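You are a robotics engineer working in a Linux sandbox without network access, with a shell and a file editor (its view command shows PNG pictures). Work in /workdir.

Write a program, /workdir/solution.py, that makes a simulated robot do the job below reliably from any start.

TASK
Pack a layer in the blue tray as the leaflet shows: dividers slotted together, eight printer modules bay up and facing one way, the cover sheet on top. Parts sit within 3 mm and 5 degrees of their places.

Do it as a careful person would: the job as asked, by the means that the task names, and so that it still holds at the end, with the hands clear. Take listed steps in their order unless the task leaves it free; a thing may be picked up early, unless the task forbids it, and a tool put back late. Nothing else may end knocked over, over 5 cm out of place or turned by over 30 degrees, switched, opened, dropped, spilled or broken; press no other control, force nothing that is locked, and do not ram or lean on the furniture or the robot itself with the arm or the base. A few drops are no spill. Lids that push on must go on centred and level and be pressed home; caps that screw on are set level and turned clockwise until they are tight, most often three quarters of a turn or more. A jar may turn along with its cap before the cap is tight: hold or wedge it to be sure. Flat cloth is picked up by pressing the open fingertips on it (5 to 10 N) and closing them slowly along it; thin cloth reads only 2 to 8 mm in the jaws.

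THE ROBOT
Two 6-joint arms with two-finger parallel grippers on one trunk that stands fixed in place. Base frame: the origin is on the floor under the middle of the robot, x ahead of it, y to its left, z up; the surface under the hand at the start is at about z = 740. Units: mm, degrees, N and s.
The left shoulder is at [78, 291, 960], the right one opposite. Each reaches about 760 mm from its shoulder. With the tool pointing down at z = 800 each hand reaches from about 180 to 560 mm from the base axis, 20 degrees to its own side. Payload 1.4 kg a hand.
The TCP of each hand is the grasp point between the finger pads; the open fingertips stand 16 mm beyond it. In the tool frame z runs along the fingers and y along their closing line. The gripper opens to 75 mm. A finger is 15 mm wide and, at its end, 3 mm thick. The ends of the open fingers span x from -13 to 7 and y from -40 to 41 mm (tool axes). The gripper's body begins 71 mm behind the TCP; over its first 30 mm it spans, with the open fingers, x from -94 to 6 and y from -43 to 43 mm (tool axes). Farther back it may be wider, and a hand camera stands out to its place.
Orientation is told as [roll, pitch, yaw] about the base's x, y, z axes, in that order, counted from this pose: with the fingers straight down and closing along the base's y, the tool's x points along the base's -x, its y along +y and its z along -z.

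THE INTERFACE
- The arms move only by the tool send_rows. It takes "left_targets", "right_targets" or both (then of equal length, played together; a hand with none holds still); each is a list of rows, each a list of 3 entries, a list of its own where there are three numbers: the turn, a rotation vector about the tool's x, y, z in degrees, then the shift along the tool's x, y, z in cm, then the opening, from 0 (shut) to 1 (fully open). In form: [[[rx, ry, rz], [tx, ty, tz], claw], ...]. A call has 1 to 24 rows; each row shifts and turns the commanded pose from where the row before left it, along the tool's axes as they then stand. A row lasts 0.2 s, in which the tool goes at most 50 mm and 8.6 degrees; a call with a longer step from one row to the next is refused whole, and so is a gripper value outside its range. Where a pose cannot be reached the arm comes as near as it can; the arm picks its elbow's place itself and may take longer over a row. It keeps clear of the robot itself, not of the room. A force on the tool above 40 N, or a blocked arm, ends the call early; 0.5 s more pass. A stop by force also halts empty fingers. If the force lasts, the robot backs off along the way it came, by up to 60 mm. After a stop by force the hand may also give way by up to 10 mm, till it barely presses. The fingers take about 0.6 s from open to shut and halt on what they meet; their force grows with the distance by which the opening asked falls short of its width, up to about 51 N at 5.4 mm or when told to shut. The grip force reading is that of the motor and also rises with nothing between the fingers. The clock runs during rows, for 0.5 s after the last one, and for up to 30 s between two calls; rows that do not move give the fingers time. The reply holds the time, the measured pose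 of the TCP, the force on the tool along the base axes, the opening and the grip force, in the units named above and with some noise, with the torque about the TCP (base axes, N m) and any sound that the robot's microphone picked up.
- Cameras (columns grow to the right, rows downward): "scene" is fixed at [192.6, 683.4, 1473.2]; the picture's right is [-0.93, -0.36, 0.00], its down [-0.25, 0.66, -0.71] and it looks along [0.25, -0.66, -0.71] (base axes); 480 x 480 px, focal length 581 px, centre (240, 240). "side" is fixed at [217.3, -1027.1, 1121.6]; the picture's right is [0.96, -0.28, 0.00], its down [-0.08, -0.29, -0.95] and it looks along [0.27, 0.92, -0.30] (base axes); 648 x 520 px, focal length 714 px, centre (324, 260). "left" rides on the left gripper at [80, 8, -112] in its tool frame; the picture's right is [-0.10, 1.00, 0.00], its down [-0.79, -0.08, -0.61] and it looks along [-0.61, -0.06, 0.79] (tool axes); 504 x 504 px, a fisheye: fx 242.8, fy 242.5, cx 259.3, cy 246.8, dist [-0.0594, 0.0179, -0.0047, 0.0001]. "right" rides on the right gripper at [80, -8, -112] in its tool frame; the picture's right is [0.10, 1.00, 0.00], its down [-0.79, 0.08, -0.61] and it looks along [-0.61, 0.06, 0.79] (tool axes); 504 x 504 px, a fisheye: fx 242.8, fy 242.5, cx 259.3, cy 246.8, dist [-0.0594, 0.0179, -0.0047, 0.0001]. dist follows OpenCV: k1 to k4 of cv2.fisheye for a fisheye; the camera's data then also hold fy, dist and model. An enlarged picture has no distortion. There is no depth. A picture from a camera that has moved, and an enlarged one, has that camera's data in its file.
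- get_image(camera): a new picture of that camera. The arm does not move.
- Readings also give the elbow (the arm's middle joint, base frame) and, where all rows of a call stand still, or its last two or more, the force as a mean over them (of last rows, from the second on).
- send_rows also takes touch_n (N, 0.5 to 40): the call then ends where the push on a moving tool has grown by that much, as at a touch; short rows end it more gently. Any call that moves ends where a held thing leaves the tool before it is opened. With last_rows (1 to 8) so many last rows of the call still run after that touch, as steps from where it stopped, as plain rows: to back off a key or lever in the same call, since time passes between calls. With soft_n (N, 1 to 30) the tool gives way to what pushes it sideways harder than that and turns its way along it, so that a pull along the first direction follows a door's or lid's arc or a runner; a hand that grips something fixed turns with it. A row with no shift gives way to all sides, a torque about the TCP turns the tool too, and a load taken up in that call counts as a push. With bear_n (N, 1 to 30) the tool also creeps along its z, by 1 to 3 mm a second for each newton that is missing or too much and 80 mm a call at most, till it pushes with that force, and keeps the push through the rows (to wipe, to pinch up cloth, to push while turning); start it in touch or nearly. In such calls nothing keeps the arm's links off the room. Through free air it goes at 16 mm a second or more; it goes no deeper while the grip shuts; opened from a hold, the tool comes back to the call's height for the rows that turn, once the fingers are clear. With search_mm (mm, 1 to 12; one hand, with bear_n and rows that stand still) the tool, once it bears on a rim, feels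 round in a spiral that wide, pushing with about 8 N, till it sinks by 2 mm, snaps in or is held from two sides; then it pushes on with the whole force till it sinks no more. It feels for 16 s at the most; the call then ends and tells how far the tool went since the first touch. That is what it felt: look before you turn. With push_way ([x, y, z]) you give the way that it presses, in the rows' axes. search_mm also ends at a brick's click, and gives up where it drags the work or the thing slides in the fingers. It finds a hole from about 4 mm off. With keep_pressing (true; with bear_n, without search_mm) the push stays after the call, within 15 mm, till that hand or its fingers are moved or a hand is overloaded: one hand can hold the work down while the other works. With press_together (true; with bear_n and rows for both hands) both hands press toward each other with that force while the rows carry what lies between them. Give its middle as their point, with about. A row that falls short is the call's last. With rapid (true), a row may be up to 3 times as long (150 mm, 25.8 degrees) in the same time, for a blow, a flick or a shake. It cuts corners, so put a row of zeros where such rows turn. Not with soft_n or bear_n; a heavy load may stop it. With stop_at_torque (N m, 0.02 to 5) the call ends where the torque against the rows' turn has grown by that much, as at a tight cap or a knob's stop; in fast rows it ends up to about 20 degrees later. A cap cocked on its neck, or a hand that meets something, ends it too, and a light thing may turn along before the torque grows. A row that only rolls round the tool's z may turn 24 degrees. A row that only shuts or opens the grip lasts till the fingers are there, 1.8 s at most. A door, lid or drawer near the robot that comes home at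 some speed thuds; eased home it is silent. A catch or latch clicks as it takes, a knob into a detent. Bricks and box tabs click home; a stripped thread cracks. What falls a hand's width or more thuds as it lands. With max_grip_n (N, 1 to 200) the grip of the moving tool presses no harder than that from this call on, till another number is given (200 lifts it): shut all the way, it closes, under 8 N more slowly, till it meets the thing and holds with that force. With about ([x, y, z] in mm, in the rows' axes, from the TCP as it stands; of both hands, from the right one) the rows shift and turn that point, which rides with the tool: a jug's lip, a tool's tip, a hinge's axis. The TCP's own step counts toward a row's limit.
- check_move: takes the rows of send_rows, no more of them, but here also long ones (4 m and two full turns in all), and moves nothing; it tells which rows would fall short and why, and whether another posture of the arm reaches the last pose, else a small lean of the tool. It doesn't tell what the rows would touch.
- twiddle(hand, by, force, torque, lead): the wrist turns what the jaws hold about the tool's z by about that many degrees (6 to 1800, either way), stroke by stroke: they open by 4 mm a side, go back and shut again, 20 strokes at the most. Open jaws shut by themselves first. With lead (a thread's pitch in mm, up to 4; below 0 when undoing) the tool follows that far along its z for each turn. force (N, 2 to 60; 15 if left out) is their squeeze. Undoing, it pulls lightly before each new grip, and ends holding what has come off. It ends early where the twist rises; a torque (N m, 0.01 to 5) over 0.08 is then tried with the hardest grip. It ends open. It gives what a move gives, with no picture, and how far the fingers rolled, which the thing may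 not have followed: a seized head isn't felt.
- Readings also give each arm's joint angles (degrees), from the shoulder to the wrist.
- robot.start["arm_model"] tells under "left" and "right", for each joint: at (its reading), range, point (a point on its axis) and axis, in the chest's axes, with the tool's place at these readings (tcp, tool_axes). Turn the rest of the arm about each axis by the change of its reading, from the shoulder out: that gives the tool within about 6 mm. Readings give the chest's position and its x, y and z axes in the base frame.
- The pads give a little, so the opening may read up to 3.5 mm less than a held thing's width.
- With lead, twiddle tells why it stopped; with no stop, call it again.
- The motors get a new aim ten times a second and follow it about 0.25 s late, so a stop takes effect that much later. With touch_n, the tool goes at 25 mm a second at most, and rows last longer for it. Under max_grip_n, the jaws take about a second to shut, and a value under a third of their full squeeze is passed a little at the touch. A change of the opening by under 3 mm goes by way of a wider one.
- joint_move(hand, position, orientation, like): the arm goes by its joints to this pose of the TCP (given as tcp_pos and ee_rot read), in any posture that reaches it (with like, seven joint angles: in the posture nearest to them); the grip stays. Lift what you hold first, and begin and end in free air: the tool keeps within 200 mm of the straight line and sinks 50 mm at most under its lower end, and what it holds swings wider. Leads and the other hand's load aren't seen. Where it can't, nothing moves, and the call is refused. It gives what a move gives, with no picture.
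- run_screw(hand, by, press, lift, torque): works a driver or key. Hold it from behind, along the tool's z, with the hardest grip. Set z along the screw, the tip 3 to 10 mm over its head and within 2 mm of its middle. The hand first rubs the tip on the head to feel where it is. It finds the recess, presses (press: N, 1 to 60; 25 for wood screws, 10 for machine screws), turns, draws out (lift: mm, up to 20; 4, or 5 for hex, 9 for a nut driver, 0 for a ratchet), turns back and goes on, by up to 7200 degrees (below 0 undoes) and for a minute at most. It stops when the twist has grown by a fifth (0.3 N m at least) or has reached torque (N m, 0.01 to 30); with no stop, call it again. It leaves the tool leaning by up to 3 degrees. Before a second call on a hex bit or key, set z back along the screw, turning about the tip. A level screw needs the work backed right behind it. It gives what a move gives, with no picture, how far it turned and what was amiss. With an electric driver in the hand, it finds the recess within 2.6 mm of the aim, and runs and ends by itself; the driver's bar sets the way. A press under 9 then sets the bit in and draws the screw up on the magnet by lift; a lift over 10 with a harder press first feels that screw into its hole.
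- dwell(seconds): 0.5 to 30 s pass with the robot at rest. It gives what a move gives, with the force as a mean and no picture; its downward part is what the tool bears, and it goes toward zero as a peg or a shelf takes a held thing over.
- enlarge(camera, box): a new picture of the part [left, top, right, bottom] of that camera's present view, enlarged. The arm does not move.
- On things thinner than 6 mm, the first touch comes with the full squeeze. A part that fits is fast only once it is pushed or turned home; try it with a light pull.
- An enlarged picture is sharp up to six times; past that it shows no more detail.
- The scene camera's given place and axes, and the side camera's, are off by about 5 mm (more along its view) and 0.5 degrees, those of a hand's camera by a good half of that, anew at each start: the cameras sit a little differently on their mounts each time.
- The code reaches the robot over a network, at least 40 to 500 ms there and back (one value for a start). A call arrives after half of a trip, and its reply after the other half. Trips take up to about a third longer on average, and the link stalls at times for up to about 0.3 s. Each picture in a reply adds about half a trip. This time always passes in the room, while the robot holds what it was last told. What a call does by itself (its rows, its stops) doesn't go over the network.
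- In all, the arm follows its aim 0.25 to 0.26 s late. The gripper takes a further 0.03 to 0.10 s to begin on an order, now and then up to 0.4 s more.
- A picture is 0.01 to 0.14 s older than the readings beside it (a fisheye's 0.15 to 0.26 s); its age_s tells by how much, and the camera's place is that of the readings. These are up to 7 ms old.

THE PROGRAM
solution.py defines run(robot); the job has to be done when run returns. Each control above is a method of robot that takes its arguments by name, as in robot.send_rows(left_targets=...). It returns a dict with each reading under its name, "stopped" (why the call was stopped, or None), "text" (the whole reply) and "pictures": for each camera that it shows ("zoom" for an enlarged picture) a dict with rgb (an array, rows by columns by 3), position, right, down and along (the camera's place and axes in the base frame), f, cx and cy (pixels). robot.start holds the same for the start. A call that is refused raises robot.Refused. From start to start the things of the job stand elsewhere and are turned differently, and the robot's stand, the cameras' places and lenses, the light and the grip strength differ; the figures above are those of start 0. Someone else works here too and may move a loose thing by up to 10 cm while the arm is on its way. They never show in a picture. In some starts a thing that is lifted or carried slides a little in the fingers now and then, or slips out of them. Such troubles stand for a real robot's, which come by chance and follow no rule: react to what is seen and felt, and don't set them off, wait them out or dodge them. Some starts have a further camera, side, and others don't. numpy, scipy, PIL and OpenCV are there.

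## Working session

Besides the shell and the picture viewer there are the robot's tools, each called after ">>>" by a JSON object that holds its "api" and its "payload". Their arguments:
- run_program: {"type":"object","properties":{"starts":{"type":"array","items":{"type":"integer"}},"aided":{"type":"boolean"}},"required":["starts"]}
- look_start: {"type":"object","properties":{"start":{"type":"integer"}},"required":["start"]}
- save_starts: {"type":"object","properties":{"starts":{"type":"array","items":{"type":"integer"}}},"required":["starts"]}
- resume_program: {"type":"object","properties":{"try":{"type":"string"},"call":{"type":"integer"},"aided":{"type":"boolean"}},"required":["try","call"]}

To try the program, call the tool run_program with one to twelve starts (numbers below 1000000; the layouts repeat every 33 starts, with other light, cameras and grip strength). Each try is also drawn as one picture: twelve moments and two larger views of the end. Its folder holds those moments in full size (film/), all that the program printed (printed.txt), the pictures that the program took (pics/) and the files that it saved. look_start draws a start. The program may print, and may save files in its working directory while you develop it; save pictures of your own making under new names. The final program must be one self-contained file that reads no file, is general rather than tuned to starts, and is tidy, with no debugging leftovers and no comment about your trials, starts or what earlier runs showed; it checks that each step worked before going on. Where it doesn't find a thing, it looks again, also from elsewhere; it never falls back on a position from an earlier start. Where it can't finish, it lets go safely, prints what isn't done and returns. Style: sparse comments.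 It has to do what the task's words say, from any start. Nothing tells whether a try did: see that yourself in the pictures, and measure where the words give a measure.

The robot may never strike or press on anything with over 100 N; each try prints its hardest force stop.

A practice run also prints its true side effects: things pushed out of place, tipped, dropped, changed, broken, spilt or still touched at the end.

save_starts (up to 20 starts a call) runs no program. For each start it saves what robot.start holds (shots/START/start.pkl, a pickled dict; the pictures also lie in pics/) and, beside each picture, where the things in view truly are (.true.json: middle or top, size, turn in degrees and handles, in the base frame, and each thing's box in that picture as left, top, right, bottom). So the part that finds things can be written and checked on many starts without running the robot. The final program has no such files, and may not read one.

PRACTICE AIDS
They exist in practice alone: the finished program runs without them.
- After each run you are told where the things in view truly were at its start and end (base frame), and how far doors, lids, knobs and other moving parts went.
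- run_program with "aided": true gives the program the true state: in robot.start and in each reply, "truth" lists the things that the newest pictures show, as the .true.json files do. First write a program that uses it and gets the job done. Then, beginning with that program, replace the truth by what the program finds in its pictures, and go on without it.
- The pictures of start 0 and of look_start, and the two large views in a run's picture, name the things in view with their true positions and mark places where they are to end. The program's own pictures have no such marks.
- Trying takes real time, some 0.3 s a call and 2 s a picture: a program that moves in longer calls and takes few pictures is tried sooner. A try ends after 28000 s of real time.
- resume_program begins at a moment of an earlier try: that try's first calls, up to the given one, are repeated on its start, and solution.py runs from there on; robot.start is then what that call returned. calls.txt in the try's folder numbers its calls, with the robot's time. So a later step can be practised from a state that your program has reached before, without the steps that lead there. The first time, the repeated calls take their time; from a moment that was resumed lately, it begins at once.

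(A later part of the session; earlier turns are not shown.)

View /workdir/m.png

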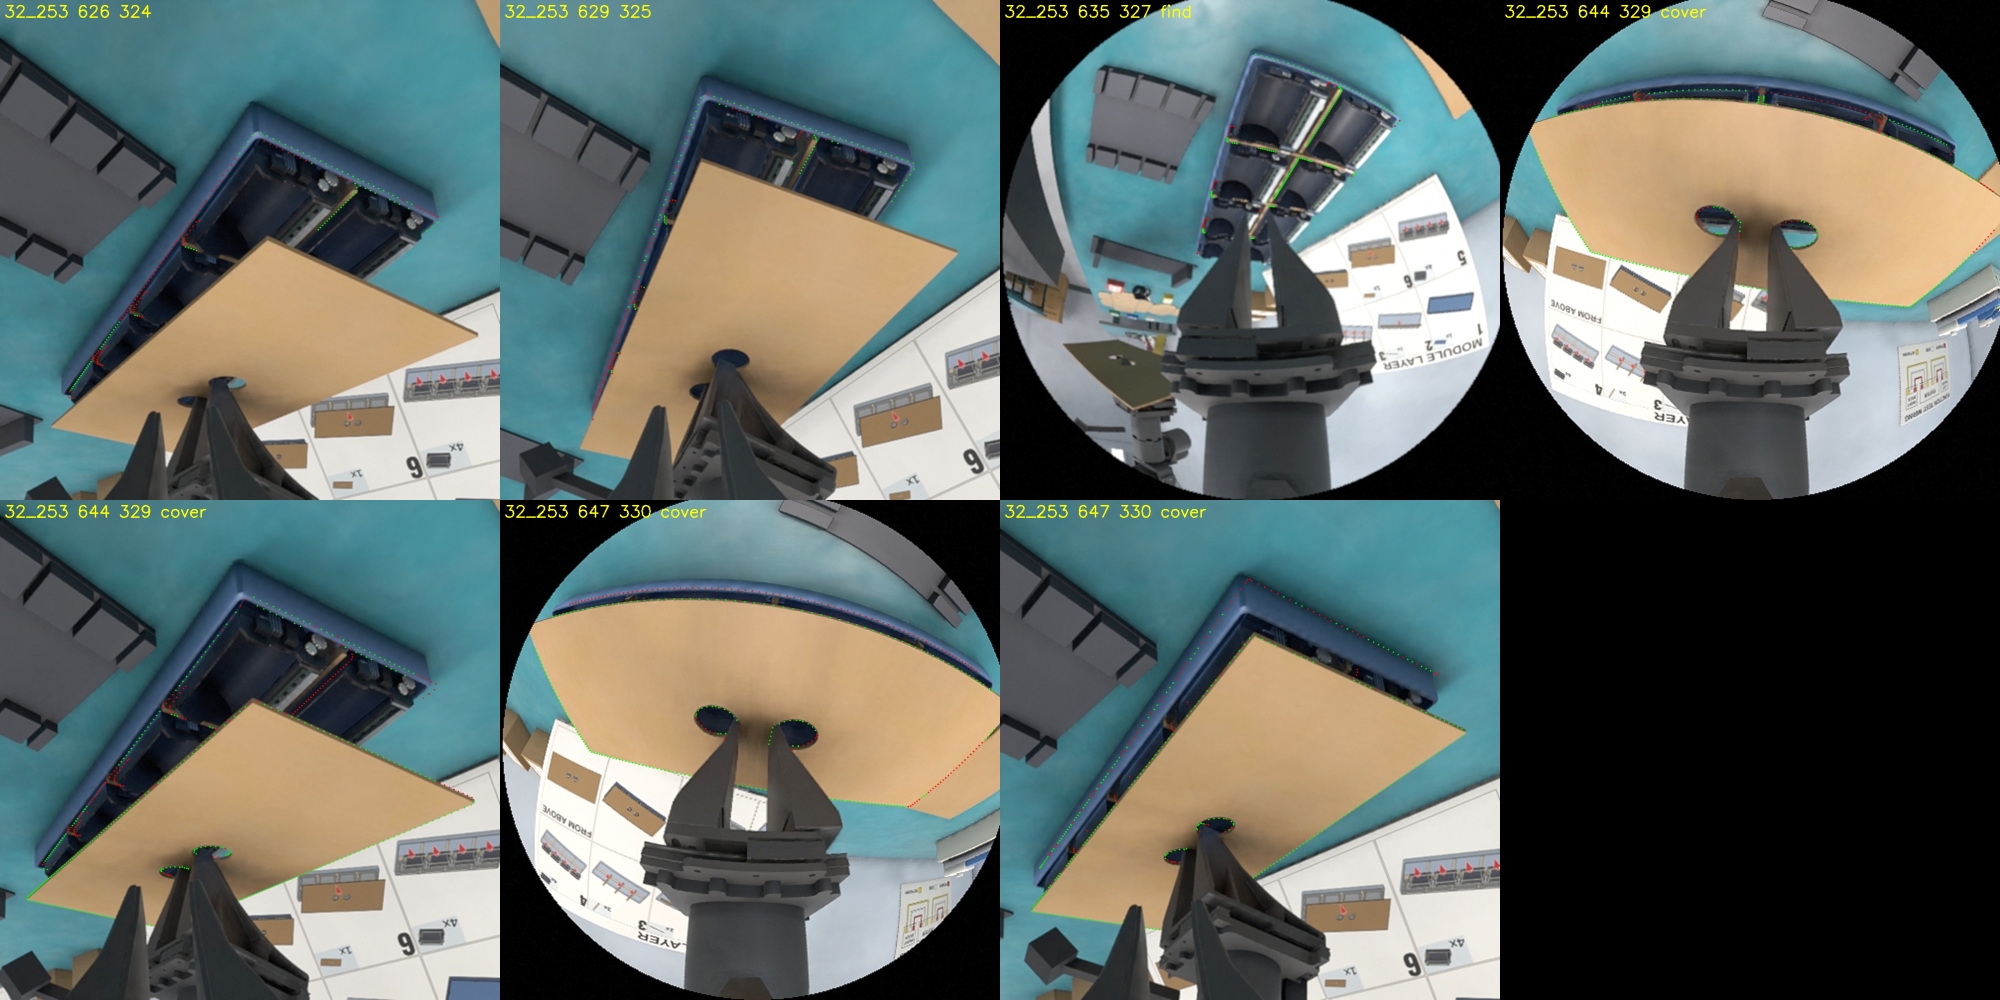

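```bash
cd /workdir; wc -l dev/*.py | tail -40; cat dev/modules.py
```

```text
     5 dev/ed.py
   173 dev/eyes.py
    74 dev/find.py
    84 dev/fitmod.py
    15 dev/fstat.py
    21 dev/heldfit.py
   202 dev/job.py
    19 dev/k0.py
   201 dev/kin.py
    23 dev/kinerr.py
    34 dev/kinfit.py
     8 dev/layouts.py
    17 dev/lk.py
    92 dev/log.py
    39 dev/loosefit.py
    65 dev/mock.py
   434 dev/modules.py
    16 dev/mv.py
    40 dev/plan0.py
    41 dev/refine.py
    86 dev/shapes.py
    22 dev/stripfit.py
   254 dev/strips.py
    28 dev/survfit.py
    14 dev/t.py
   267 dev/vis.py
    49 dev/x1.py
    21 dev/x10.py
    13 dev/x11.py
    42 dev/x12.py
    14 dev/x13.py
    20 dev/x14.py
    18 dev/x3.py
    20 dev/x4.py
    10 dev/x5.py
    16 dev/x6.py
    11 dev/x7.py
    20 dev/x8.py
    15 dev/x9.py
  3130 total
from strips import *  # dev

CELLS = [frame([x, y, 20]) for y in (35, -35) for x in (123, 41, -41, -123)]
TIPPED, BAR = frame([0, 9, -16], rx(-24)) @ frame([0, -9, 16]), np.array([0, 23, 14.8])
LOOKOUTS = ((430, 190), (660, 150), (330, -60), (280, 250), (620, 350), (620, -10), (430, 380), (240, 60))
FINGERTIPS = box((-7, 5.3), (-3, 3), (16,))
PATIENT = (12, 8, 5, 5, 3, 3, 1.8, 1.2)

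Wall = collections.namedtuple("Wall", "angle distance thickness depth near cost")
Grip = collections.namedtuple("Grip", "held taken thickness cost")
Move = collections.namedtuple("Move", "cost arm module grip")
# A module's side plates, head and lip: the way each faces, how low it is pinched for a cell, how far off its middle at most.
WALLS = (Wall(0, 33.3, 3.5, 7, 5, 0), Wall(180, 33.3, 3.5, 7, 5, 0), Wall(90, 18.8, 15, 6.5, 15, 3), Wall(270, 27.8, 1.6, 5, 15, 8))


def wall_grip(wall, heading, tilt, height, along, lean=0, skew=0):
    """A pinch of a wall, as held and as taken: taken at a lean or askew, the module swings into line."""
    along = -8.5 * math.cos(math.radians(wall.angle)) + heading * along
    rise = 5.5 * abs(math.sin(math.radians(tilt)))
    tip = frame(R=rz(wall.angle)) @ frame([wall.distance, along, height + rise])
    low = max(height - lean / 14, (wall.thickness / 2 + 13) * math.sin(math.radians(lean)) - 12.5)
    slant = frame([0, 0, low - height + rise * (math.cos(math.radians(lean)) - 1)], rz(skew) @ ry(lean))
    tool = pinch([0, 0, 0], 90 * heading, tilt)
    cost = wall.cost + 0.1 * abs(tilt - 10) + 0.5 * max(tilt - 38, 0) + lean * (0.4 + wall.thickness / 25) + 0.3 * abs(skew)
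    return Grip(tip @ tool, tip @ slant @ tool, wall.thickness, cost)


PINCHES = list(itertools.product(WALLS, (1, -1), (-15, 0, 10, 20, 30, 38, 44, 49)))
CELL_GRIPS = [wall_grip(wall, heading, tilt, wall.depth, 0.2 * tilt - 4.3) for wall, heading, tilt in PINCHES]
RELAY_GRIPS = [wall_grip(wall, heading, tilt, 1.5, 0.2 * tilt - 4.3) for wall, heading, tilt in PINCHES]
FAR_GRIPS = [wall_grip(wall, heading, tilt, 1.5, -wall.near, lean, skew) for wall, heading, tilt in PINCHES if tilt > 0
             for lean in (0, 15, 24, 31, 38, 44, 50) for skew in (0, 15, -15, 30, -30)]


def restings(T, eye):
    """The poses on the table, upright and tipped on its head, in which a module's white bar shows where it does at T."""
    sight = apply(T, BAR) - eye
    for rest in (np.eye(4), TIPPED):
        pose = frame([0, 0, TABLE + 17], rz(yaw_of(T))) @ rest
        bar = apply(pose, BAR)
        yield frame(eye + sight * (bar[2] - eye[2]) / sight[2] - bar) @ pose


def hand_points(opening):
    """Points on the fingers, the hand's body and its camera."""
    rings = ((16, -7, 3), (3, -18, 5), (-10, -30, 8), (-32, -50, 17), (-60, -94, 27))
    points = [box((back, (back + 5) / 2, 5), np.outer((-1, 1), (opening / 2, opening / 2 + thick)).ravel(), (z,))
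              for z, back, thick in rings]
    body = [box((-96, -44, 8), (-50, 0, 50), (-66, -100)), box((-82, -6), (-38, 38), (-170, -240)),
            box((40, 72, 100), (-22, 22), (-134, -106))]
    return np.vstack(points + body)


class Modules(Dividers):
    """Brings the modules to their cells, by way of a free spot on the table where one grip cannot do it."""

    def __init__(self, robot):
        super().__init__(robot)
        self.packed, self.measured, self.verdicts = {}, set(), [0] * len(CELLS)
        self.pinched, self.snags = None, []

    @property
    def modules(self):
        return [b for b in self.things if b.shape is MODULE]

    @property
    def loose(self):
        return [b for b in self.modules if b not in self.packed.values()]

    def map_floor(self, arm, view):
        floor = self.floor
        maps, _ = overhead(view, arm.riders, floor.middle, floor.reach, TABLE, floor.cell)
        floor.bare |= maps["mat"] + maps["tan"] > 0.6
        floor.seen |= maps["seen"] > 0
        for body in self.modules + [self.tray]:
            rows, columns = floor.index(apply(body.world, body.shape.bounds + 10 * np.sign(body.shape.bounds)))
            cv2.fillConvexPoly(floor.bare, cv2.convexHull(np.c_[columns, rows].astype(np.int32)), 1)
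        tall = cv2.morphologyEx(floor.seen & (1 - floor.bare), cv2.MORPH_OPEN, np.ones((8, 8), np.uint8))
        for corner in (self.tray.pose[:2, 3] + [0, 220], np.array([STAND.bounds[-1, 0] + 40, 1000])):
            row, column = floor.index(corner)
            tall[:row + 1, :column] = 0
        floor.headroom = np.minimum(cv2.distanceTransform(1 - tall, cv2.DIST_L2, 3), 20) * floor.cell

    def fit_module(self, views, module, guesses, free, radii, tag=""):
        """The score of a module's best fit; a weak one is tried to either side too, as grey brackets mimic the bar's ends."""
        if not self.choose(views, module, guesses, free, radii, 0.4, 0.8, tag):
            return 0.0
        if module.score < 0.8:
            self.choose(views, module, [module.pose @ frame([x, 0, 0]) for x in (4, -4)], free, FINE, module.score, 0.8, tag)
        return module.score

    def sight_loose(self, arm, module, known=False):
        """Fits a module that rests on the table; a known one needs less proof where it was, and more elsewhere."""
        view, eye, start = arm.picture(module.corners, 0.12), arm.camera.world[:3, 3], module.pose

        def guesses():
            yield start
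            yield from restings(start, eye)
            yield from restings(self.search(arm, view, MODULE, TABLE + 30, start[:2, 3], 30)[0][1], eye)
            if not known:
                yield from restings(start @ frame(BAR, rz(180)) @ frame(-BAR), eye)
        score = self.fit_module([view], module, guesses(), {module: (8, 8, 4, 6, 5, 8)}, PATIENT, "module")
        shift = untwist(inv(start) @ module.pose)
        stayed = np.linalg.norm(shift[:3]) < 22 and np.linalg.norm(shift[3:]) < 12
        if score < (0.56 if not known else 0.45 if stayed else 0.72):
            module.pose = start
            return False
        lift = frame([0, 0, TABLE + 1 - apply(module.pose, np.vstack(MODULE.parts))[:, 2].min()])
        note("   lift", lift[2, 3])  # dev
        module.pose = lift @ module.pose
        if known:
            arm.correct(lift @ arm.drift)
        return True

    def sight_in_tray(self, arm, module, askew=True):
        """Fits a module in the tray: as seated, by its white parts, or else as lying askew."""
        views = [arm.picture(), arm.picture(module.corners, 0.1)]
        start, seated, around = module.pose, level(module.pose, 20), {self.tray: flat(3, 1), arm.hand: HAND_SIGMA}
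        module.shaded = True
        if self.fit_module(views, module, [seated], {module: (3, 3, 0.3, 0.5, 0.5, 4), **around}, NEAR[1:], "packed") > 0.62:
            return True
        module.shaded, module.pose = False, start
        leans = [seated @ twist([0, 0, 8, a, b, 0]) for a, b in ((18, 0), (-18, 0), (0, 16), (0, -16))]
        free = {module: (6, 6, 6, 9, 9, 9), **around}
        if askew and self.fit_module(views, module, [start] + leans, free, PATIENT, "askew") > 0.65:
            return True
        module.shaded, module.pose = True, start
        return False

    def sight_held(self, arm, least=0.7, others=()):
        """Finds how the module sits between the pads, where it can slide and swing; tells whether it shows there."""
        module = arm.held
        view, start, across = arm.picture(module.corners, 0.12), module.pose, np.abs(module.pose[1, :3])
        slides = [TIPS @ twist([x, 0, z, 0, swing, 0]) @ inv(TIPS) @ start
                  for x, z, swing in ((0, 4, 0), (0, 0, 16), (0, 0, -16), (4, 0, 0), (-4, 0, 0), (9, 0, 0), (-9, 0, 0))]
        module.shaded, between_pads = False, np.r_[4 - 3.5 * across, 3 + 4 * across]
        self.study([view], {module: between_pads}, NEAR, "held")
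        if module.score < 0.4:
            module.pose = start
        for guesses, sigma, radii in ((slides, between_pads, NEAR), ([start, *others], (5, 5, 5, 9, 9, 9), PATIENT)):
            if module.score < 0.68:
                self.choose([view], module, guesses, {module: sigma}, radii, max(module.score + 0.12, least), 0.8, "slid")
        note("   held", apply(inv(module.pose), TIPS[:3, 3]), untwist(inv(start) @ module.pose), module.shares)  # dev
        self.pinched = module.pose
        return module.score > 0.5 and MODULE.distance(apply(inv(module.pose), [[0, 0, 13]]))[0] < 5

    def survey(self, places=(), least=1):
        """Looks for the loose modules afresh, from one place after another till all are accounted for."""
        lost = [b for b in self.loose if b not in (self.left.held, self.right.held)]
        self.things = [b for b in self.things if b not in lost]
        for count, (x, y) in enumerate([*places, *LOOKOUTS], 1):
            arm = self.left if y > -20 else self.right
            self.vantage(arm, np.array([x, y, TABLE]), 360, 58)
            view = arm.picture()
            for merit, T in self.search(arm, view, MODULE, TABLE + 30, (x, y), 290, 12):
                sight = apply(inv(arm.camera.world), T[:3, 3])
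                if merit > 0.72 and np.abs(sight[:2]).max() < 1.15 * sight[2] and T[1, 3] > self.tray.pose[1, 3] - 330:
                    self.consider(arm, Body(MODULE, T))
            self.map_floor(arm, view)
            if len(self.modules) >= len(CELLS) and count >= least:
                return

    def consider(self, arm, module):
        """Takes a close look at what may be a module, and adds it to the known things if it is a new one."""
        def new():
            return all(np.linalg.norm(b.world[:3, 3] - module.world[:3, 3]) > 42 for b in self.modules)
        if np.all(np.abs(apply(inv(self.tray.pose), module.pose[:3, 3])[:2]) < (170, 75)):
            module.put_on(self.tray)
        if not new(): return  # dev
        if new() and (self.sight_in_tray if module.on else self.sight_loose)(arm, module) and new():
            self.things.append(module)
        note("candidate", module.world[:2, 3], module in self.things, module.score, math.degrees(math.acos(module.pose[2, 2])), versus(module, "printer"))  # dev

    def obstacles(self, *ignored):
        bodies = [b for b in self.things if b not in ignored and b.on not in (self.left.hand, self.right.hand)]
        frames = np.array([inv(b.world @ frame(b.shape.bounds.mean(0))) for b in bodies] + [np.eye(4)])
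        return frames, np.array([np.ptp(b.shape.bounds, axis=0) / 2 for b in bodies] + [(2000, 2000, TABLE)])

    def around(self, module, in_tray):
        """What the hand has to keep clear of when it takes or leaves a module."""
        return self.obstacles(module, *[b for b in self.things if in_tray and b.shape in (TRAY, LONG, SHORT)])

    def strain(self, arm, T, opening, obstacles):
        """The cost of a tool pose, for nearness to the arm's limits and to other things."""
        if margin(ik(arm.side, T)) < 0:
            return np.inf
        points, (frames, halves) = apply(T, hand_points(opening)), obstacles
        local = points @ frames[:, :3, :3].transpose(0, 2, 1) + frames[:, None, :3, 3]
        clearance = (np.abs(local) - halves[:, None]).max(2).min()
        room = comfort(arm, T, arm.above(T)) if clearance > 2.5 else -1
        if room < 3.5:
            return np.inf
        cramped = self.floor.cramps(points, 125)
        snagged = sum(np.linalg.norm(untwist(snag @ T)) < 20 for snag in self.snags)
        return 0.8 * max(15 - room, 0) + 2 * max(8 - room, 0) + 2 * max(9 - clearance, 0) + 25 * (cramped + snagged)

    def endings(self, index, module=None):
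        """The ways in which an arm can hold a module in a cell."""
        obstacles, cell = self.around(module, True), self.tray.pose @ CELLS[index]
        options = [(arm, grip) for arm in self.arms for grip in CELL_GRIPS]
        moves = [Move(grip.cost + self.strain(arm, cell @ grip.held, grip.thickness + 5, obstacles), arm, None, grip)
                 for arm, grip in options]
        return sorted((m for m in moves if m.cost < np.inf), key=lambda m: m.cost)

    def takings(self, module, pose, moves):
        """Those of the moves that can begin with the module at a pose, with that cost added."""
        obstacles, gap = self.around(module, module.on is self.tray), 8 if module.on is self.tray else 20
        moves = [m._replace(module=module, cost=m.cost + self.strain(m.arm, pose @ m.grip.taken, m.grip.thickness + gap, obstacles))
                 for m in moves]
        return sorted((m for m in moves if m.cost < np.inf), key=lambda m: m.cost)

    def free_spots(self, module):
        """Bare places between the arms, the handiest first."""
        bare = cv2.distanceTransform(self.floor.bare, cv2.DIST_L2, 3) * self.floor.cell
        points = box(np.arange(250, 560, 15), np.arange(-200, 330, 15), (TABLE + 16.5,))
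        frames, halves = self.obstacles(module)
        local = points @ frames[:-1, :3, :3].transpose(0, 2, 1) + frames[:-1, None, :3, 3]
        room = np.linalg.norm(np.maximum(np.abs(local) - halves[:-1, None], 0)[..., :2], axis=2).min(0)
        cost = np.linalg.norm(points[:, :2] - [350, -20], axis=1) + 4 * np.maximum(75 - room, 0)
        spots = []
        for i in np.argsort(cost):
            if room[i] > 54 and bare[self.floor.index(points[i])] > 36 and all(np.linalg.norm(points[i] - s) > 50 for s in spots):
                spots.append(points[i])
        return spots[:8]

    def plan_relay(self, beginnings, endings):
        """The best of these moves of one module to a free spot from which one of the endings can take it."""
        module, best = beginnings[0].module, (np.inf, None, None)
        obstacles, probe = self.around(module, False), module.on
        module.on = None
        for rank, spot in enumerate(self.free_spots(module)):
            for yaw in range(0, 360, 20):
                place = frame(spot, rz(yaw))
                onward = min([m.cost for m in self.takings(module, place, endings)] + [90 + abs(wrap(yaw + 70)) / 10]) + 1.5 * rank
                for move in beginnings:
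                    if onward + move.cost < best[0]:
                        cost = onward + move.cost + self.strain(move.arm, place @ move.grip.held, move.grip.thickness + 12, obstacles)
                        best = min(best, (cost, move, place), key=lambda option: option[0])
        module.on = probe
        return best

    def beginnings(self, modules, grips):
        """For each module that these grips can take, its best moves."""
        options = [Move(grip.cost, arm, None, grip) for arm in self.arms for grip in grips]
        return sorted(filter(None, (self.takings(b, b.world, options)[:24] for b in modules)), key=lambda moves: moves[0].cost)

    def plan_move(self, index):
        """The next move toward filling a cell, and the place where it leaves the module."""
        cell, misplaced = Body(None, CELLS[index], self.tray), self.packed.get(index)
        endings = self.endings(index, misplaced)
        if not endings:
            raise Trouble("a cell is out of reach")
        for arm in self.arms:
            if arm.held:
                move = Move(0, arm, arm.held, Grip(inv(arm.held.pose), None, arm.width, 0))
                if self.strain(arm, cell.world @ move.grip.held, arm.width + 5, self.around(arm.held, True)) < np.inf:
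                    return move, cell
                _, move, place = self.plan_relay([move], endings[:10])
                if move:
                    return move, Body(None, place)
                arm.put_back()
        modules = [misplaced] if misplaced else [b for b in self.loose if b.on] or self.loose
        direct = sorted((m for b in modules for m in self.takings(b, b.world, endings)[:1]), key=lambda m: m.cost)
        best = (direct[0].cost - 15, direct[0], cell) if direct else (np.inf, None, None)
        if best[0] < endings[0].cost + 10:
            return best[1:]
        for grips in (RELAY_GRIPS, FAR_GRIPS):
            for moves in self.beginnings(modules, grips):
                cost, move, place = self.plan_relay(moves, endings[:10])
                if move:
                    best = min(best, (cost, move, Body(None, place)), key=lambda option: option[0])
                    break
            if best[1] and best[1].cost < 35:
                break
        if best[1] is None:
            raise Trouble("no module can be brought to its cell")
        return best[1:]

    def forget(self, module):
        self.packed = {i: b for i, b in self.packed.items() if b is not module}

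    def find_tray(self, arm):
        """Brings the tray's place up to date; tells whether it was about where it had been."""
        before = self.tray.pose
        if self.relocate(arm, self.tray, TABLE + 22):
            return np.linalg.norm(untwist(inv(before) @ self.tray.pose)) < 15
        self.look_for(arm, self.tray, TABLE + 22, "tray")
        return False

    def hover(self, arm, module, grip, opening):
        """Brings the open fingers over a module, and finds its place from there."""
        for attempt in range(4):
            before = module.world
            arm.travel(arm.above(before @ grip.taken))
            if module.on:
                if not self.find_tray(arm):
                    continue
            elif not self.sight_loose(arm, module, known=True):
                self.survey([before[:2, 3]])
                break
            note("   at module", untwist(inv(before) @ module.world), module.shares, versus(module, "printer"))  # dev
            if self.strain(arm, module.world @ grip.taken, opening, self.around(module, module.on is not None)) == np.inf:
                raise Trouble("a module needs another grip")
            if np.linalg.norm(untwist(inv(before) @ module.world)) < 14:
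                return
        raise Trouble("a module was not where it had been")

    def pick_module(self, arm, module, grip):
        opening, aslant = grip.thickness + (8 if module.on else 20), not np.allclose(grip.held, grip.taken)
        arm.jaws(opening)
        self.snags.append(inv(module.world @ grip.taken))
        self.hover(arm, module, grip, opening)
        T = module.world @ grip.taken
        self.snags[-1] = inv(T)
        self.measured.discard(module)
        arm.line(lifted(T, 15))
        arm.trim(lifted(T, 15), gauge(TIPS, (2.5, 1.2 if module.on else 3, 3, 2, 2, 2)), 3)
        arm.line(T, step=6, free=False)
        arm.trim(T, gauge(TIPS, (2.5, 3, 1.2, 2, 2, 2)), 3, free=False)
        miss = untwist(inv(T) @ arm.pose) * [1, 0, 1, 0, 1, 0]
        if apply(arm.pose, TIPS[:3, 3])[2] > apply(T, TIPS[:3, 3])[2] + (8 if aslant else 5):
            raise Trouble("the fingers do not get down to a module")
        arm.jaws(0)
        note("   gripped", arm.width, untwist(inv(T) @ arm.pose))  # dev
        if not (0.9 < arm.width < opening - 3 if aslant else 0.55 * grip.thickness < arm.width < grip.thickness + 4.5):
            raise Trouble("a module was missed")
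        self.forget(module)
        stood, rise = inv(arm.pose) @ module.world, 32 if module.on else 15
        arm.grasp(module, inv(grip.held @ twist(miss)))
        arm.line(lifted(arm.pose, rise), step=6, free=False)
        if not self.sight_held(arm, 0.55, [between(module.pose, stood, s) for s in (0.33, 0.66, 1) if aslant]):
            arm.put_back()
            raise Trouble("a module does not sit in the fingers as it should")
        self.snags.pop()

    def watch_module(self, arm, cell):
        """The held module's twist from its cell, as new pictures show it."""
        module = arm.held
        views = [arm.picture(), arm.picture(module.corners, 0.1)]
        module.pose, module.shaded = self.pinched, module.world[2, 3] < TABLE + 36
        self.study(views, {module: (1, 1, 1, 2, 2, 2), self.tray: flat(3, 1), arm.hand: HAND_SIGMA}, NEAR[1:], "watch")
        note("   watch", untwist(inv(cell.world) @ module.world), "in hand", untwist(inv(self.pinched) @ module.pose), module.shares, self.tray.shares)  # dev
        if self.tray.score < 0.45:
            raise Trouble("the tray was lost from sight")
        return untwist(inv(cell.world) @ module.world)

    def put_module(self, arm, place):
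        module = arm.held

        def goal(height):
            return place.world @ frame([0, 0, height]) @ inv(module.pose)
        for attempt in range(3):
            arm.travel(arm.above(goal(0)))
            if not place.on or self.find_tray(arm):
                break
        self.sight_held(arm)
        if place.on:
            self.lower_into_cell(arm, place, goal)
        else:
            arm.line(goal(12))
            arm.line(goal(-1), step=5, free=False)
        arm.release(arm.width + (6 if place.on else 12), place.on)
        arm.line(lifted(arm.pose, 14), step=5, free=False)
        arm.line(arm.above(arm.pose, 25), free=False)

    def lower_into_cell(self, arm, cell, goal):
        """Lowers the module till it all but stands; the fingertips stay above the dividers, which they would push off."""
        module = arm.held

        def tips(T):
            return apply(inv(self.tray.pose) @ T, FINGERTIPS)[:, 2].min() - (SEAT + 11)
        for attempt in range(3):
            arm.line(goal(28), step=8, free=not attempt)
            if attempt:
                self.sight_held(arm)
                self.watch_module(arm, cell)
            arm.trim(goal(28), gauge(module.pose, (1.2, 1.2, 3, 1.2, 1.2, 1.2)), 3)
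            height = max(2.4 - tips(goal(0)), 1.5)
            arm.line(goal(height + 1), step=6, free=False)
            for trial in range(5):
                miss = self.watch_module(arm, cell)
                if miss[2] > height + 8:
                    break
                note("   tips", tips(arm.pose), height)  # dev
                centred = np.linalg.norm(miss[:2]) < 1.2 + 0.2 * trial and np.abs(miss[3:]).max() < 2.5 + 0.3 * trial
                if centred and tips(arm.pose) > 1 and miss[2] < height + 2.2 or trial == 4 and miss[2] < height + 4:
                    return
                arm.trim(goal(height), gauge(module.pose, (0.7, 0.7, 1.0, 1.3, 1.3, 1.3)), 3, free=False)
        raise Trouble("a module does not go into its cell")

    def inspect(self, arm, index):
        """Measures a packed module; one that does not show well keeps its place, unless its cell is bare."""
        module = self.packed[index]
        before = module.pose  # dev
        X = apply(inv(arm.camera.world), module.world[:3, 3])
        reach, drop = np.linalg.norm(X), arm.camera.world[2, 3] - module.world[2, 3]
        in_view = reach < 320 and X[2] > 0.7 * reach and drop > 0.6 * reach
        self.measured.add(module)
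        if not (in_view and self.sight_in_tray(arm, module, askew=False)):
            self.vantage(arm, module.world[:3, 3], 230, 65)
            self.find_tray(arm)
            if not self.sight_in_tray(arm, module):
                maps, _ = overhead(arm.lens, arm.riders, module.world[:2, 3], 12, TABLE + 26, 3.0)
                note("   unseen", (maps["blue"] + maps["tan"]).mean())  # dev
                if (maps["blue"] + maps["tan"]).mean() > 0.5:
                    self.forget(module)
                    self.survey([module.world[:2, 3]])
        note("   packed", index, untwist(inv(CELLS[index]) @ module.pose), "moved", untwist(inv(before) @ module.pose)[:2], module.shares, in_tray("printer"))  # dev

    def sits_well(self, index, allowed=3.0):
        miss = untwist(inv(CELLS[index]) @ self.packed[index].pose)
        return np.linalg.norm(miss[:2]) < allowed and abs(miss[2]) < 2.8 and np.linalg.norm(miss[3:]) < 4.2

    def fill_cell(self, index):
        """Moves modules till the cell holds one that sits well; each correction is judged a little more leniently."""
        arm = self.right
        for attempt in range(8):
            if index in self.packed and self.packed[index] not in self.measured:
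                self.inspect(arm, index)
            if index in self.packed:
                self.verdicts[index] += 1
                if self.sits_well(index, min(1.95 + 0.25 * self.verdicts[index], 3.0)) or self.verdicts[index] > 5:
                    return
            elif not self.loose:
                self.survey()
            move, place = self.plan_move(index)
            arm = move.arm
            note("MOVE", index, arm.side, "cell" if place.on else "relay", move.cost, move.module.world[:3, 3], yaw_of(move.module.world), "grip", move.grip.thickness, move.grip.cost, place.world[:3, 3])  # dev
            if arm.held is None:
                self.pick_module(arm, move.module, move.grip)
            self.put_module(arm, place)
            if place.on:
                self.packed[index] = move.module
        raise Trouble("a module does not come to sit in its place")
```

```bash
cd /workdir; cat dev/job.py; cat build.py; cat dev/ed.py
```

```text
from modules import *  # dev

COVER_SEAT, COVER_TOP = frame([0, 0, 37]), TABLE + 38
COVER_IN_HAND = (1.0, 1.0, 1.5, 2, 2, 1)


def cover_grips():
    """Pinches of the bridge between the holes, or else of the strip between a hole and a long edge."""
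    spots = [(0, 0, 90, 24, 0)] + [(x, y, 0, 64, 12) for x in (-24, 24) for y in (-44, 44)]
    grips = []
    for (x, y, yaw, width, cost), flip, tilt in itertools.product(spots, (0, 180), range(0, 36, 5)):
        tool = frame([x, y, 0], rz(yaw + flip)) @ pinch([0.11 * tilt - 2, 0, -2.8 - 0.075 * tilt], 0, tilt)
        grips.append(Grip(tool, tool, width, cost + 0.3 * abs(tilt - 20)))
    return grips


class Job(Modules):
    """The whole job: each step is tried again, after a new look, when it runs into trouble."""

    def __init__(self, robot):
        super().__init__(robot)
        self.cover = None

    def find_cover(self):
        self.things = [b for b in self.things if b is not self.cover]
        self.cover = Body(COVER, frame([*(self.tray.pose[:2, 3] - [60, 305]), COVER_TOP - 1.5]))
        self.look_for(self.right, self.cover, COVER_TOP, "cover")
        self.things.append(self.cover)
        note("cover", versus(self.cover, "cover sheet"))  # dev

    def cover_seat(self, held):
        """The half turn of the cover on the tray that the arm does best, and its comfort there."""
        seats = [COVER_SEAT @ frame(R=rz(a)) for a in (0, 180)]
        ends = [self.tray.pose @ seat @ held for seat in seats]
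        rooms = [comfort(self.right, T, self.right.above(T)) for T in ends]
        return seats[int(np.argmax(rooms))], max(rooms)

    def plan_cover(self):
        arm, best = self.right, (np.inf, None)
        for grip in cover_grips():
            T = self.cover.world @ grip.taken
            room = min(comfort(arm, T, arm.above(T)), self.cover_seat(grip.held)[1])
            cost = grip.cost + 2 * max(12 - room, 0)
            if room > 3.5 and cost < best[0]:
                best = cost, grip
        if best[1] is None:
            raise Trouble("the cover is out of reach")
        return best[1]

    def pick_cover(self):
        arm, cover = self.right, self.cover
        cover.put_on(None)
        for attempt in range(4):
            grip, before = self.plan_cover(), cover.pose
            arm.jaws(grip.thickness + 21)
            arm.travel(arm.above(cover.pose @ grip.taken, 55))
            if not self.relocate(arm, cover, cover.pose[2, 3] + 1.5):
                self.look_for(arm, cover, cover.pose[2, 3] + 1.5, "cover")
            elif np.linalg.norm(untwist(inv(before) @ cover.pose)) < 12:
                break
        else:
            raise Trouble("the cover does not stay in view")
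        arm.line(lifted(cover.pose @ grip.taken, 14))
        self.study([arm.picture()], {cover: flat(2, 0.7), arm.hand: HAND_SIGMA}, NEAR, "holes")
        T = cover.pose @ grip.taken
        arm.trim(lifted(T, 12), gauge(TIPS, (2, 2, 3, 1.5, 2, 1.5)), 3)
        arm.line(T, step=5, free=False)
        arm.trim(T, gauge(TIPS, (2, 2.5, 0.9, 1.2, 2, 1.5)), 3, free=False)
        arm.jaws(0)
        note("   gripped", arm.width, untwist(inv(T) @ arm.pose), cover.shares, versus(cover, "cover sheet"))  # dev
        if abs(arm.width - grip.thickness) > 7:
            raise Trouble("the cover was missed")
        arm.grasp(cover, inv(arm.pose) @ cover.pose)
        arm.line(lifted(arm.pose, 15), step=5, free=False)
        if not self.choose([arm.picture()], cover, [cover.pose], {cover: (3, 3, 2, 3, 3, 3)}, NEAR, 0.55, tag="held"):
            arm.put_back()
            raise Trouble("the cover does not sit in the fingers as it should")

    def watch_cover(self, seat, sigma=COVER_IN_HAND, radii=NEAR):
        """The cover's twist from its seat, as both cameras show it; a low cover hides the tray, which then counts as known."""
        tray = self.tray
        tray.shaded = self.cover.world[2, 3] < COVER_TOP + 25
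        free = {tray: flat(0.2, 0.06)} if tray.shaded else {tray: flat(3, 1), self.left.hand: WATCHER_SIGMA}
        self.study(self.both_views(self.cover), {**free, self.right.hand: HAND_SIGMA, self.cover: sigma}, radii, "cover")
        note("   cover", untwist(inv(tray.pose @ seat) @ self.cover.world), self.cover.shares, tray.shares, in_tray("cover sheet"))  # dev
        seen, tray.shaded = self.cover.score > 0.4 and (tray.shaded or tray.score > 0.4), False
        if not seen:
            raise Trouble("the cover or the tray was lost from sight")
        return untwist(inv(tray.pose @ seat) @ self.cover.world)

    def put_cover(self):
        arm, cover = self.right, self.cover
        seat = self.cover_seat(inv(cover.pose))[0]

        def goal(height):
            return self.tray.pose @ seat @ frame([0, 0, height]) @ inv(cover.pose)
        if abs(wrap(yaw_of(cover.world) - yaw_of(self.tray.pose @ seat))) > 30:
            arm.line(lifted(arm.pose, 35), free=False)
            middle = between(cover.world, self.tray.pose @ seat @ frame([0, 0, 50]), 0.5)
            middle[0, 3] = np.clip(middle[0, 3], 370, self.tray.pose[0, 3] - 20)
            arm.travel(middle @ inv(cover.pose))
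        arm.travel(goal(45))
        self.post_watcher(self.tray.pose @ seat, 138)
        self.watch_cover(seat, (2, 2, 2, 5, 5, 2), WIDE)
        arm.line(goal(9), step=8)
        self.watch_cover(seat)
        for attempt in range(3):
            arm.trim(goal(6), gauge(cover.pose, (0.7, 0.7, 2, 1, 0.6, 0.4)), 4)
            arm.line(goal(-1), step=3, free=False)
            miss = self.watch_cover(seat)
            if np.linalg.norm(miss[:2]) < 1.1 + 0.3 * attempt and abs(miss[5]) < 1:
                break
            if attempt < 2:
                arm.line(goal(7), step=4, free=False)
        arm.release(arm.width + 14, self.tray)
        arm.line(lifted(arm.pose, 15), step=5, free=False)
        arm.line(arm.above(arm.pose, 30), free=False)
        return seat

    def place_cover(self):
        if self.right.held is None:
            self.left.park(False)
            self.pick_cover()
        miss = self.watch_cover(self.put_cover(), (3, 3, 1, 1, 1, 2))
        if np.linalg.norm(miss[:2]) > 2.2 or abs(miss[2]) > 3 or np.linalg.norm(miss[3:]) > 2:
            raise Trouble("the cover does not sit in its place")

    def check_cells(self):
        """Looks at every packed module once more, and puts right those that were disturbed."""
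        arm = self.right
        for x in (82, -82):
            self.vantage(arm, apply(self.tray.pose, [x, 0, 20]), 230, 70)
            self.find_tray(arm)
            for index in [i for i in self.packed if CELLS[i][0, 3] * x > 0]:
                self.inspect(arm, index)
        for index in range(len(CELLS)):
            self.fill_cell(index)

    def recover(self):
        """Frees the arms after a trouble, and looks for what has left the fingers."""
        for arm in self.arms:
            if not arm.synced:
                arm.sync()
            lost = arm.held if arm.width < 0.7 else None
            if lost:
                arm.release(20)
                self.things.remove(lost)
            elif arm.held is None and arm.claw == 0:
                arm.jaws(arm.width + 12)
            arm.rise()
            if lost and lost.shape is MODULE:
                self.survey([lost.pose[:2, 3]])

    def persist(self, step, *args):
        for attempt in range(5):
            try:
                if attempt:
                    self.recover()
                return step(*args)
            except (Trouble, self.robot.Refused) as trouble:
                reason = str(trouble)
                note("TROUBLE", step.__name__, args, reason)  # dev
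                dev_trouble(reason)  # dev
        raise Trouble(reason)

    def withdraw(self):
        """Puts back whatever is held where it was taken, and brings the arms clear."""
        for arm in self.arms:
            if arm.held:
                arm.put_back()
            arm.rise()
        for arm in self.arms:
            arm.park(False)


def run(robot):
    robot = Spy(robot)  # dev
    job = Job(robot)  # final
    job, first = dev_begin(robot)  # dev
    steps = [("finding the tray", job.calibrate_arms), ("finding the modules", job.survey, (), 3),
             ("finding the cover", job.find_cover), ("finding the dividers", job.find_rack), ("reaching the tray", job.draw_tray)]
    steps += [(f"divider {i + 1}", job.place_divider, i) for i in range(len(SEATS))]
    steps += [(f"module {i + 1}", job.fill_cell, i) for i in range(len(CELLS))]
    steps += [("checking the modules", job.check_cells), ("the cover", job.place_cover)]
    for i, (name, *step) in enumerate(steps):
        if i < first or dev_skip(job, i): continue  # dev
        note("STEP", name); save_state(job, i)  # dev
        try:
            job.persist(*step)
        except Trouble as trouble:
            print(f"Not done ({trouble}):", ", ".join(name for name, *_ in steps[i:]))
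            break
        except Exception: dev_crash(); break  # dev
    for index in job.packed:
        if not job.sits_well(index):
            print(f"Not done: module {index + 1} sits off its place.")
    _DEV["cap"] = 1e9  # dev
    try:
        job.persist(job.withdraw)
    except Trouble as trouble:
        print(f"The arms could not be brought clear ({trouble}).")
    dev_end()  # dev
"""python build.py [final] [state=path] [extra=file]"""
import sys,re,base64
final='final' in sys.argv;opt=dict(a.split('=') for a in sys.argv[1:] if '=' in a)
out=[] if final else [open('dev/log.py').read()]
if 'state' in opt: out.append('_STATE = %r\n'%base64.b64encode(open(opt['state'],'rb').read()))
for p in ['kin','vis','shapes','arm','find','eyes','strips','modules','job']+([opt['extra']] if 'extra' in opt else []):
    L=[]
    for l in open(f'dev/{p}.py').read().split('\n'):
        if l.endswith('# dev') and (final or re.match(r'from \w+ import \*',l)): continue
        if l.endswith('  # final'):
            if not final: continue
            l=l[:-9]
        L.append(l)
    out.append('\n'.join(L).strip('\n')+'\n')
open('solution.py','w').write('\n\n'.join(out))
def sub(path,a,b):
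    path='/workdir/dev/'+path;s=open(path).read();assert s.count(a)==1,(path,a,s.count(a));open(path,'w').write(s.replace(a,b))
def cut(path,a,z,b):
    """replaces from a up to (not including) z"""
    path='/workdir/dev/'+path;s=open(path).read();assert s.count(a)==1,(path,a,s.count(a));i=s.index(a);j=s.index(z,i+1) if z else len(s);open(path,'w').write(s[:i]+b+s[j:])
```

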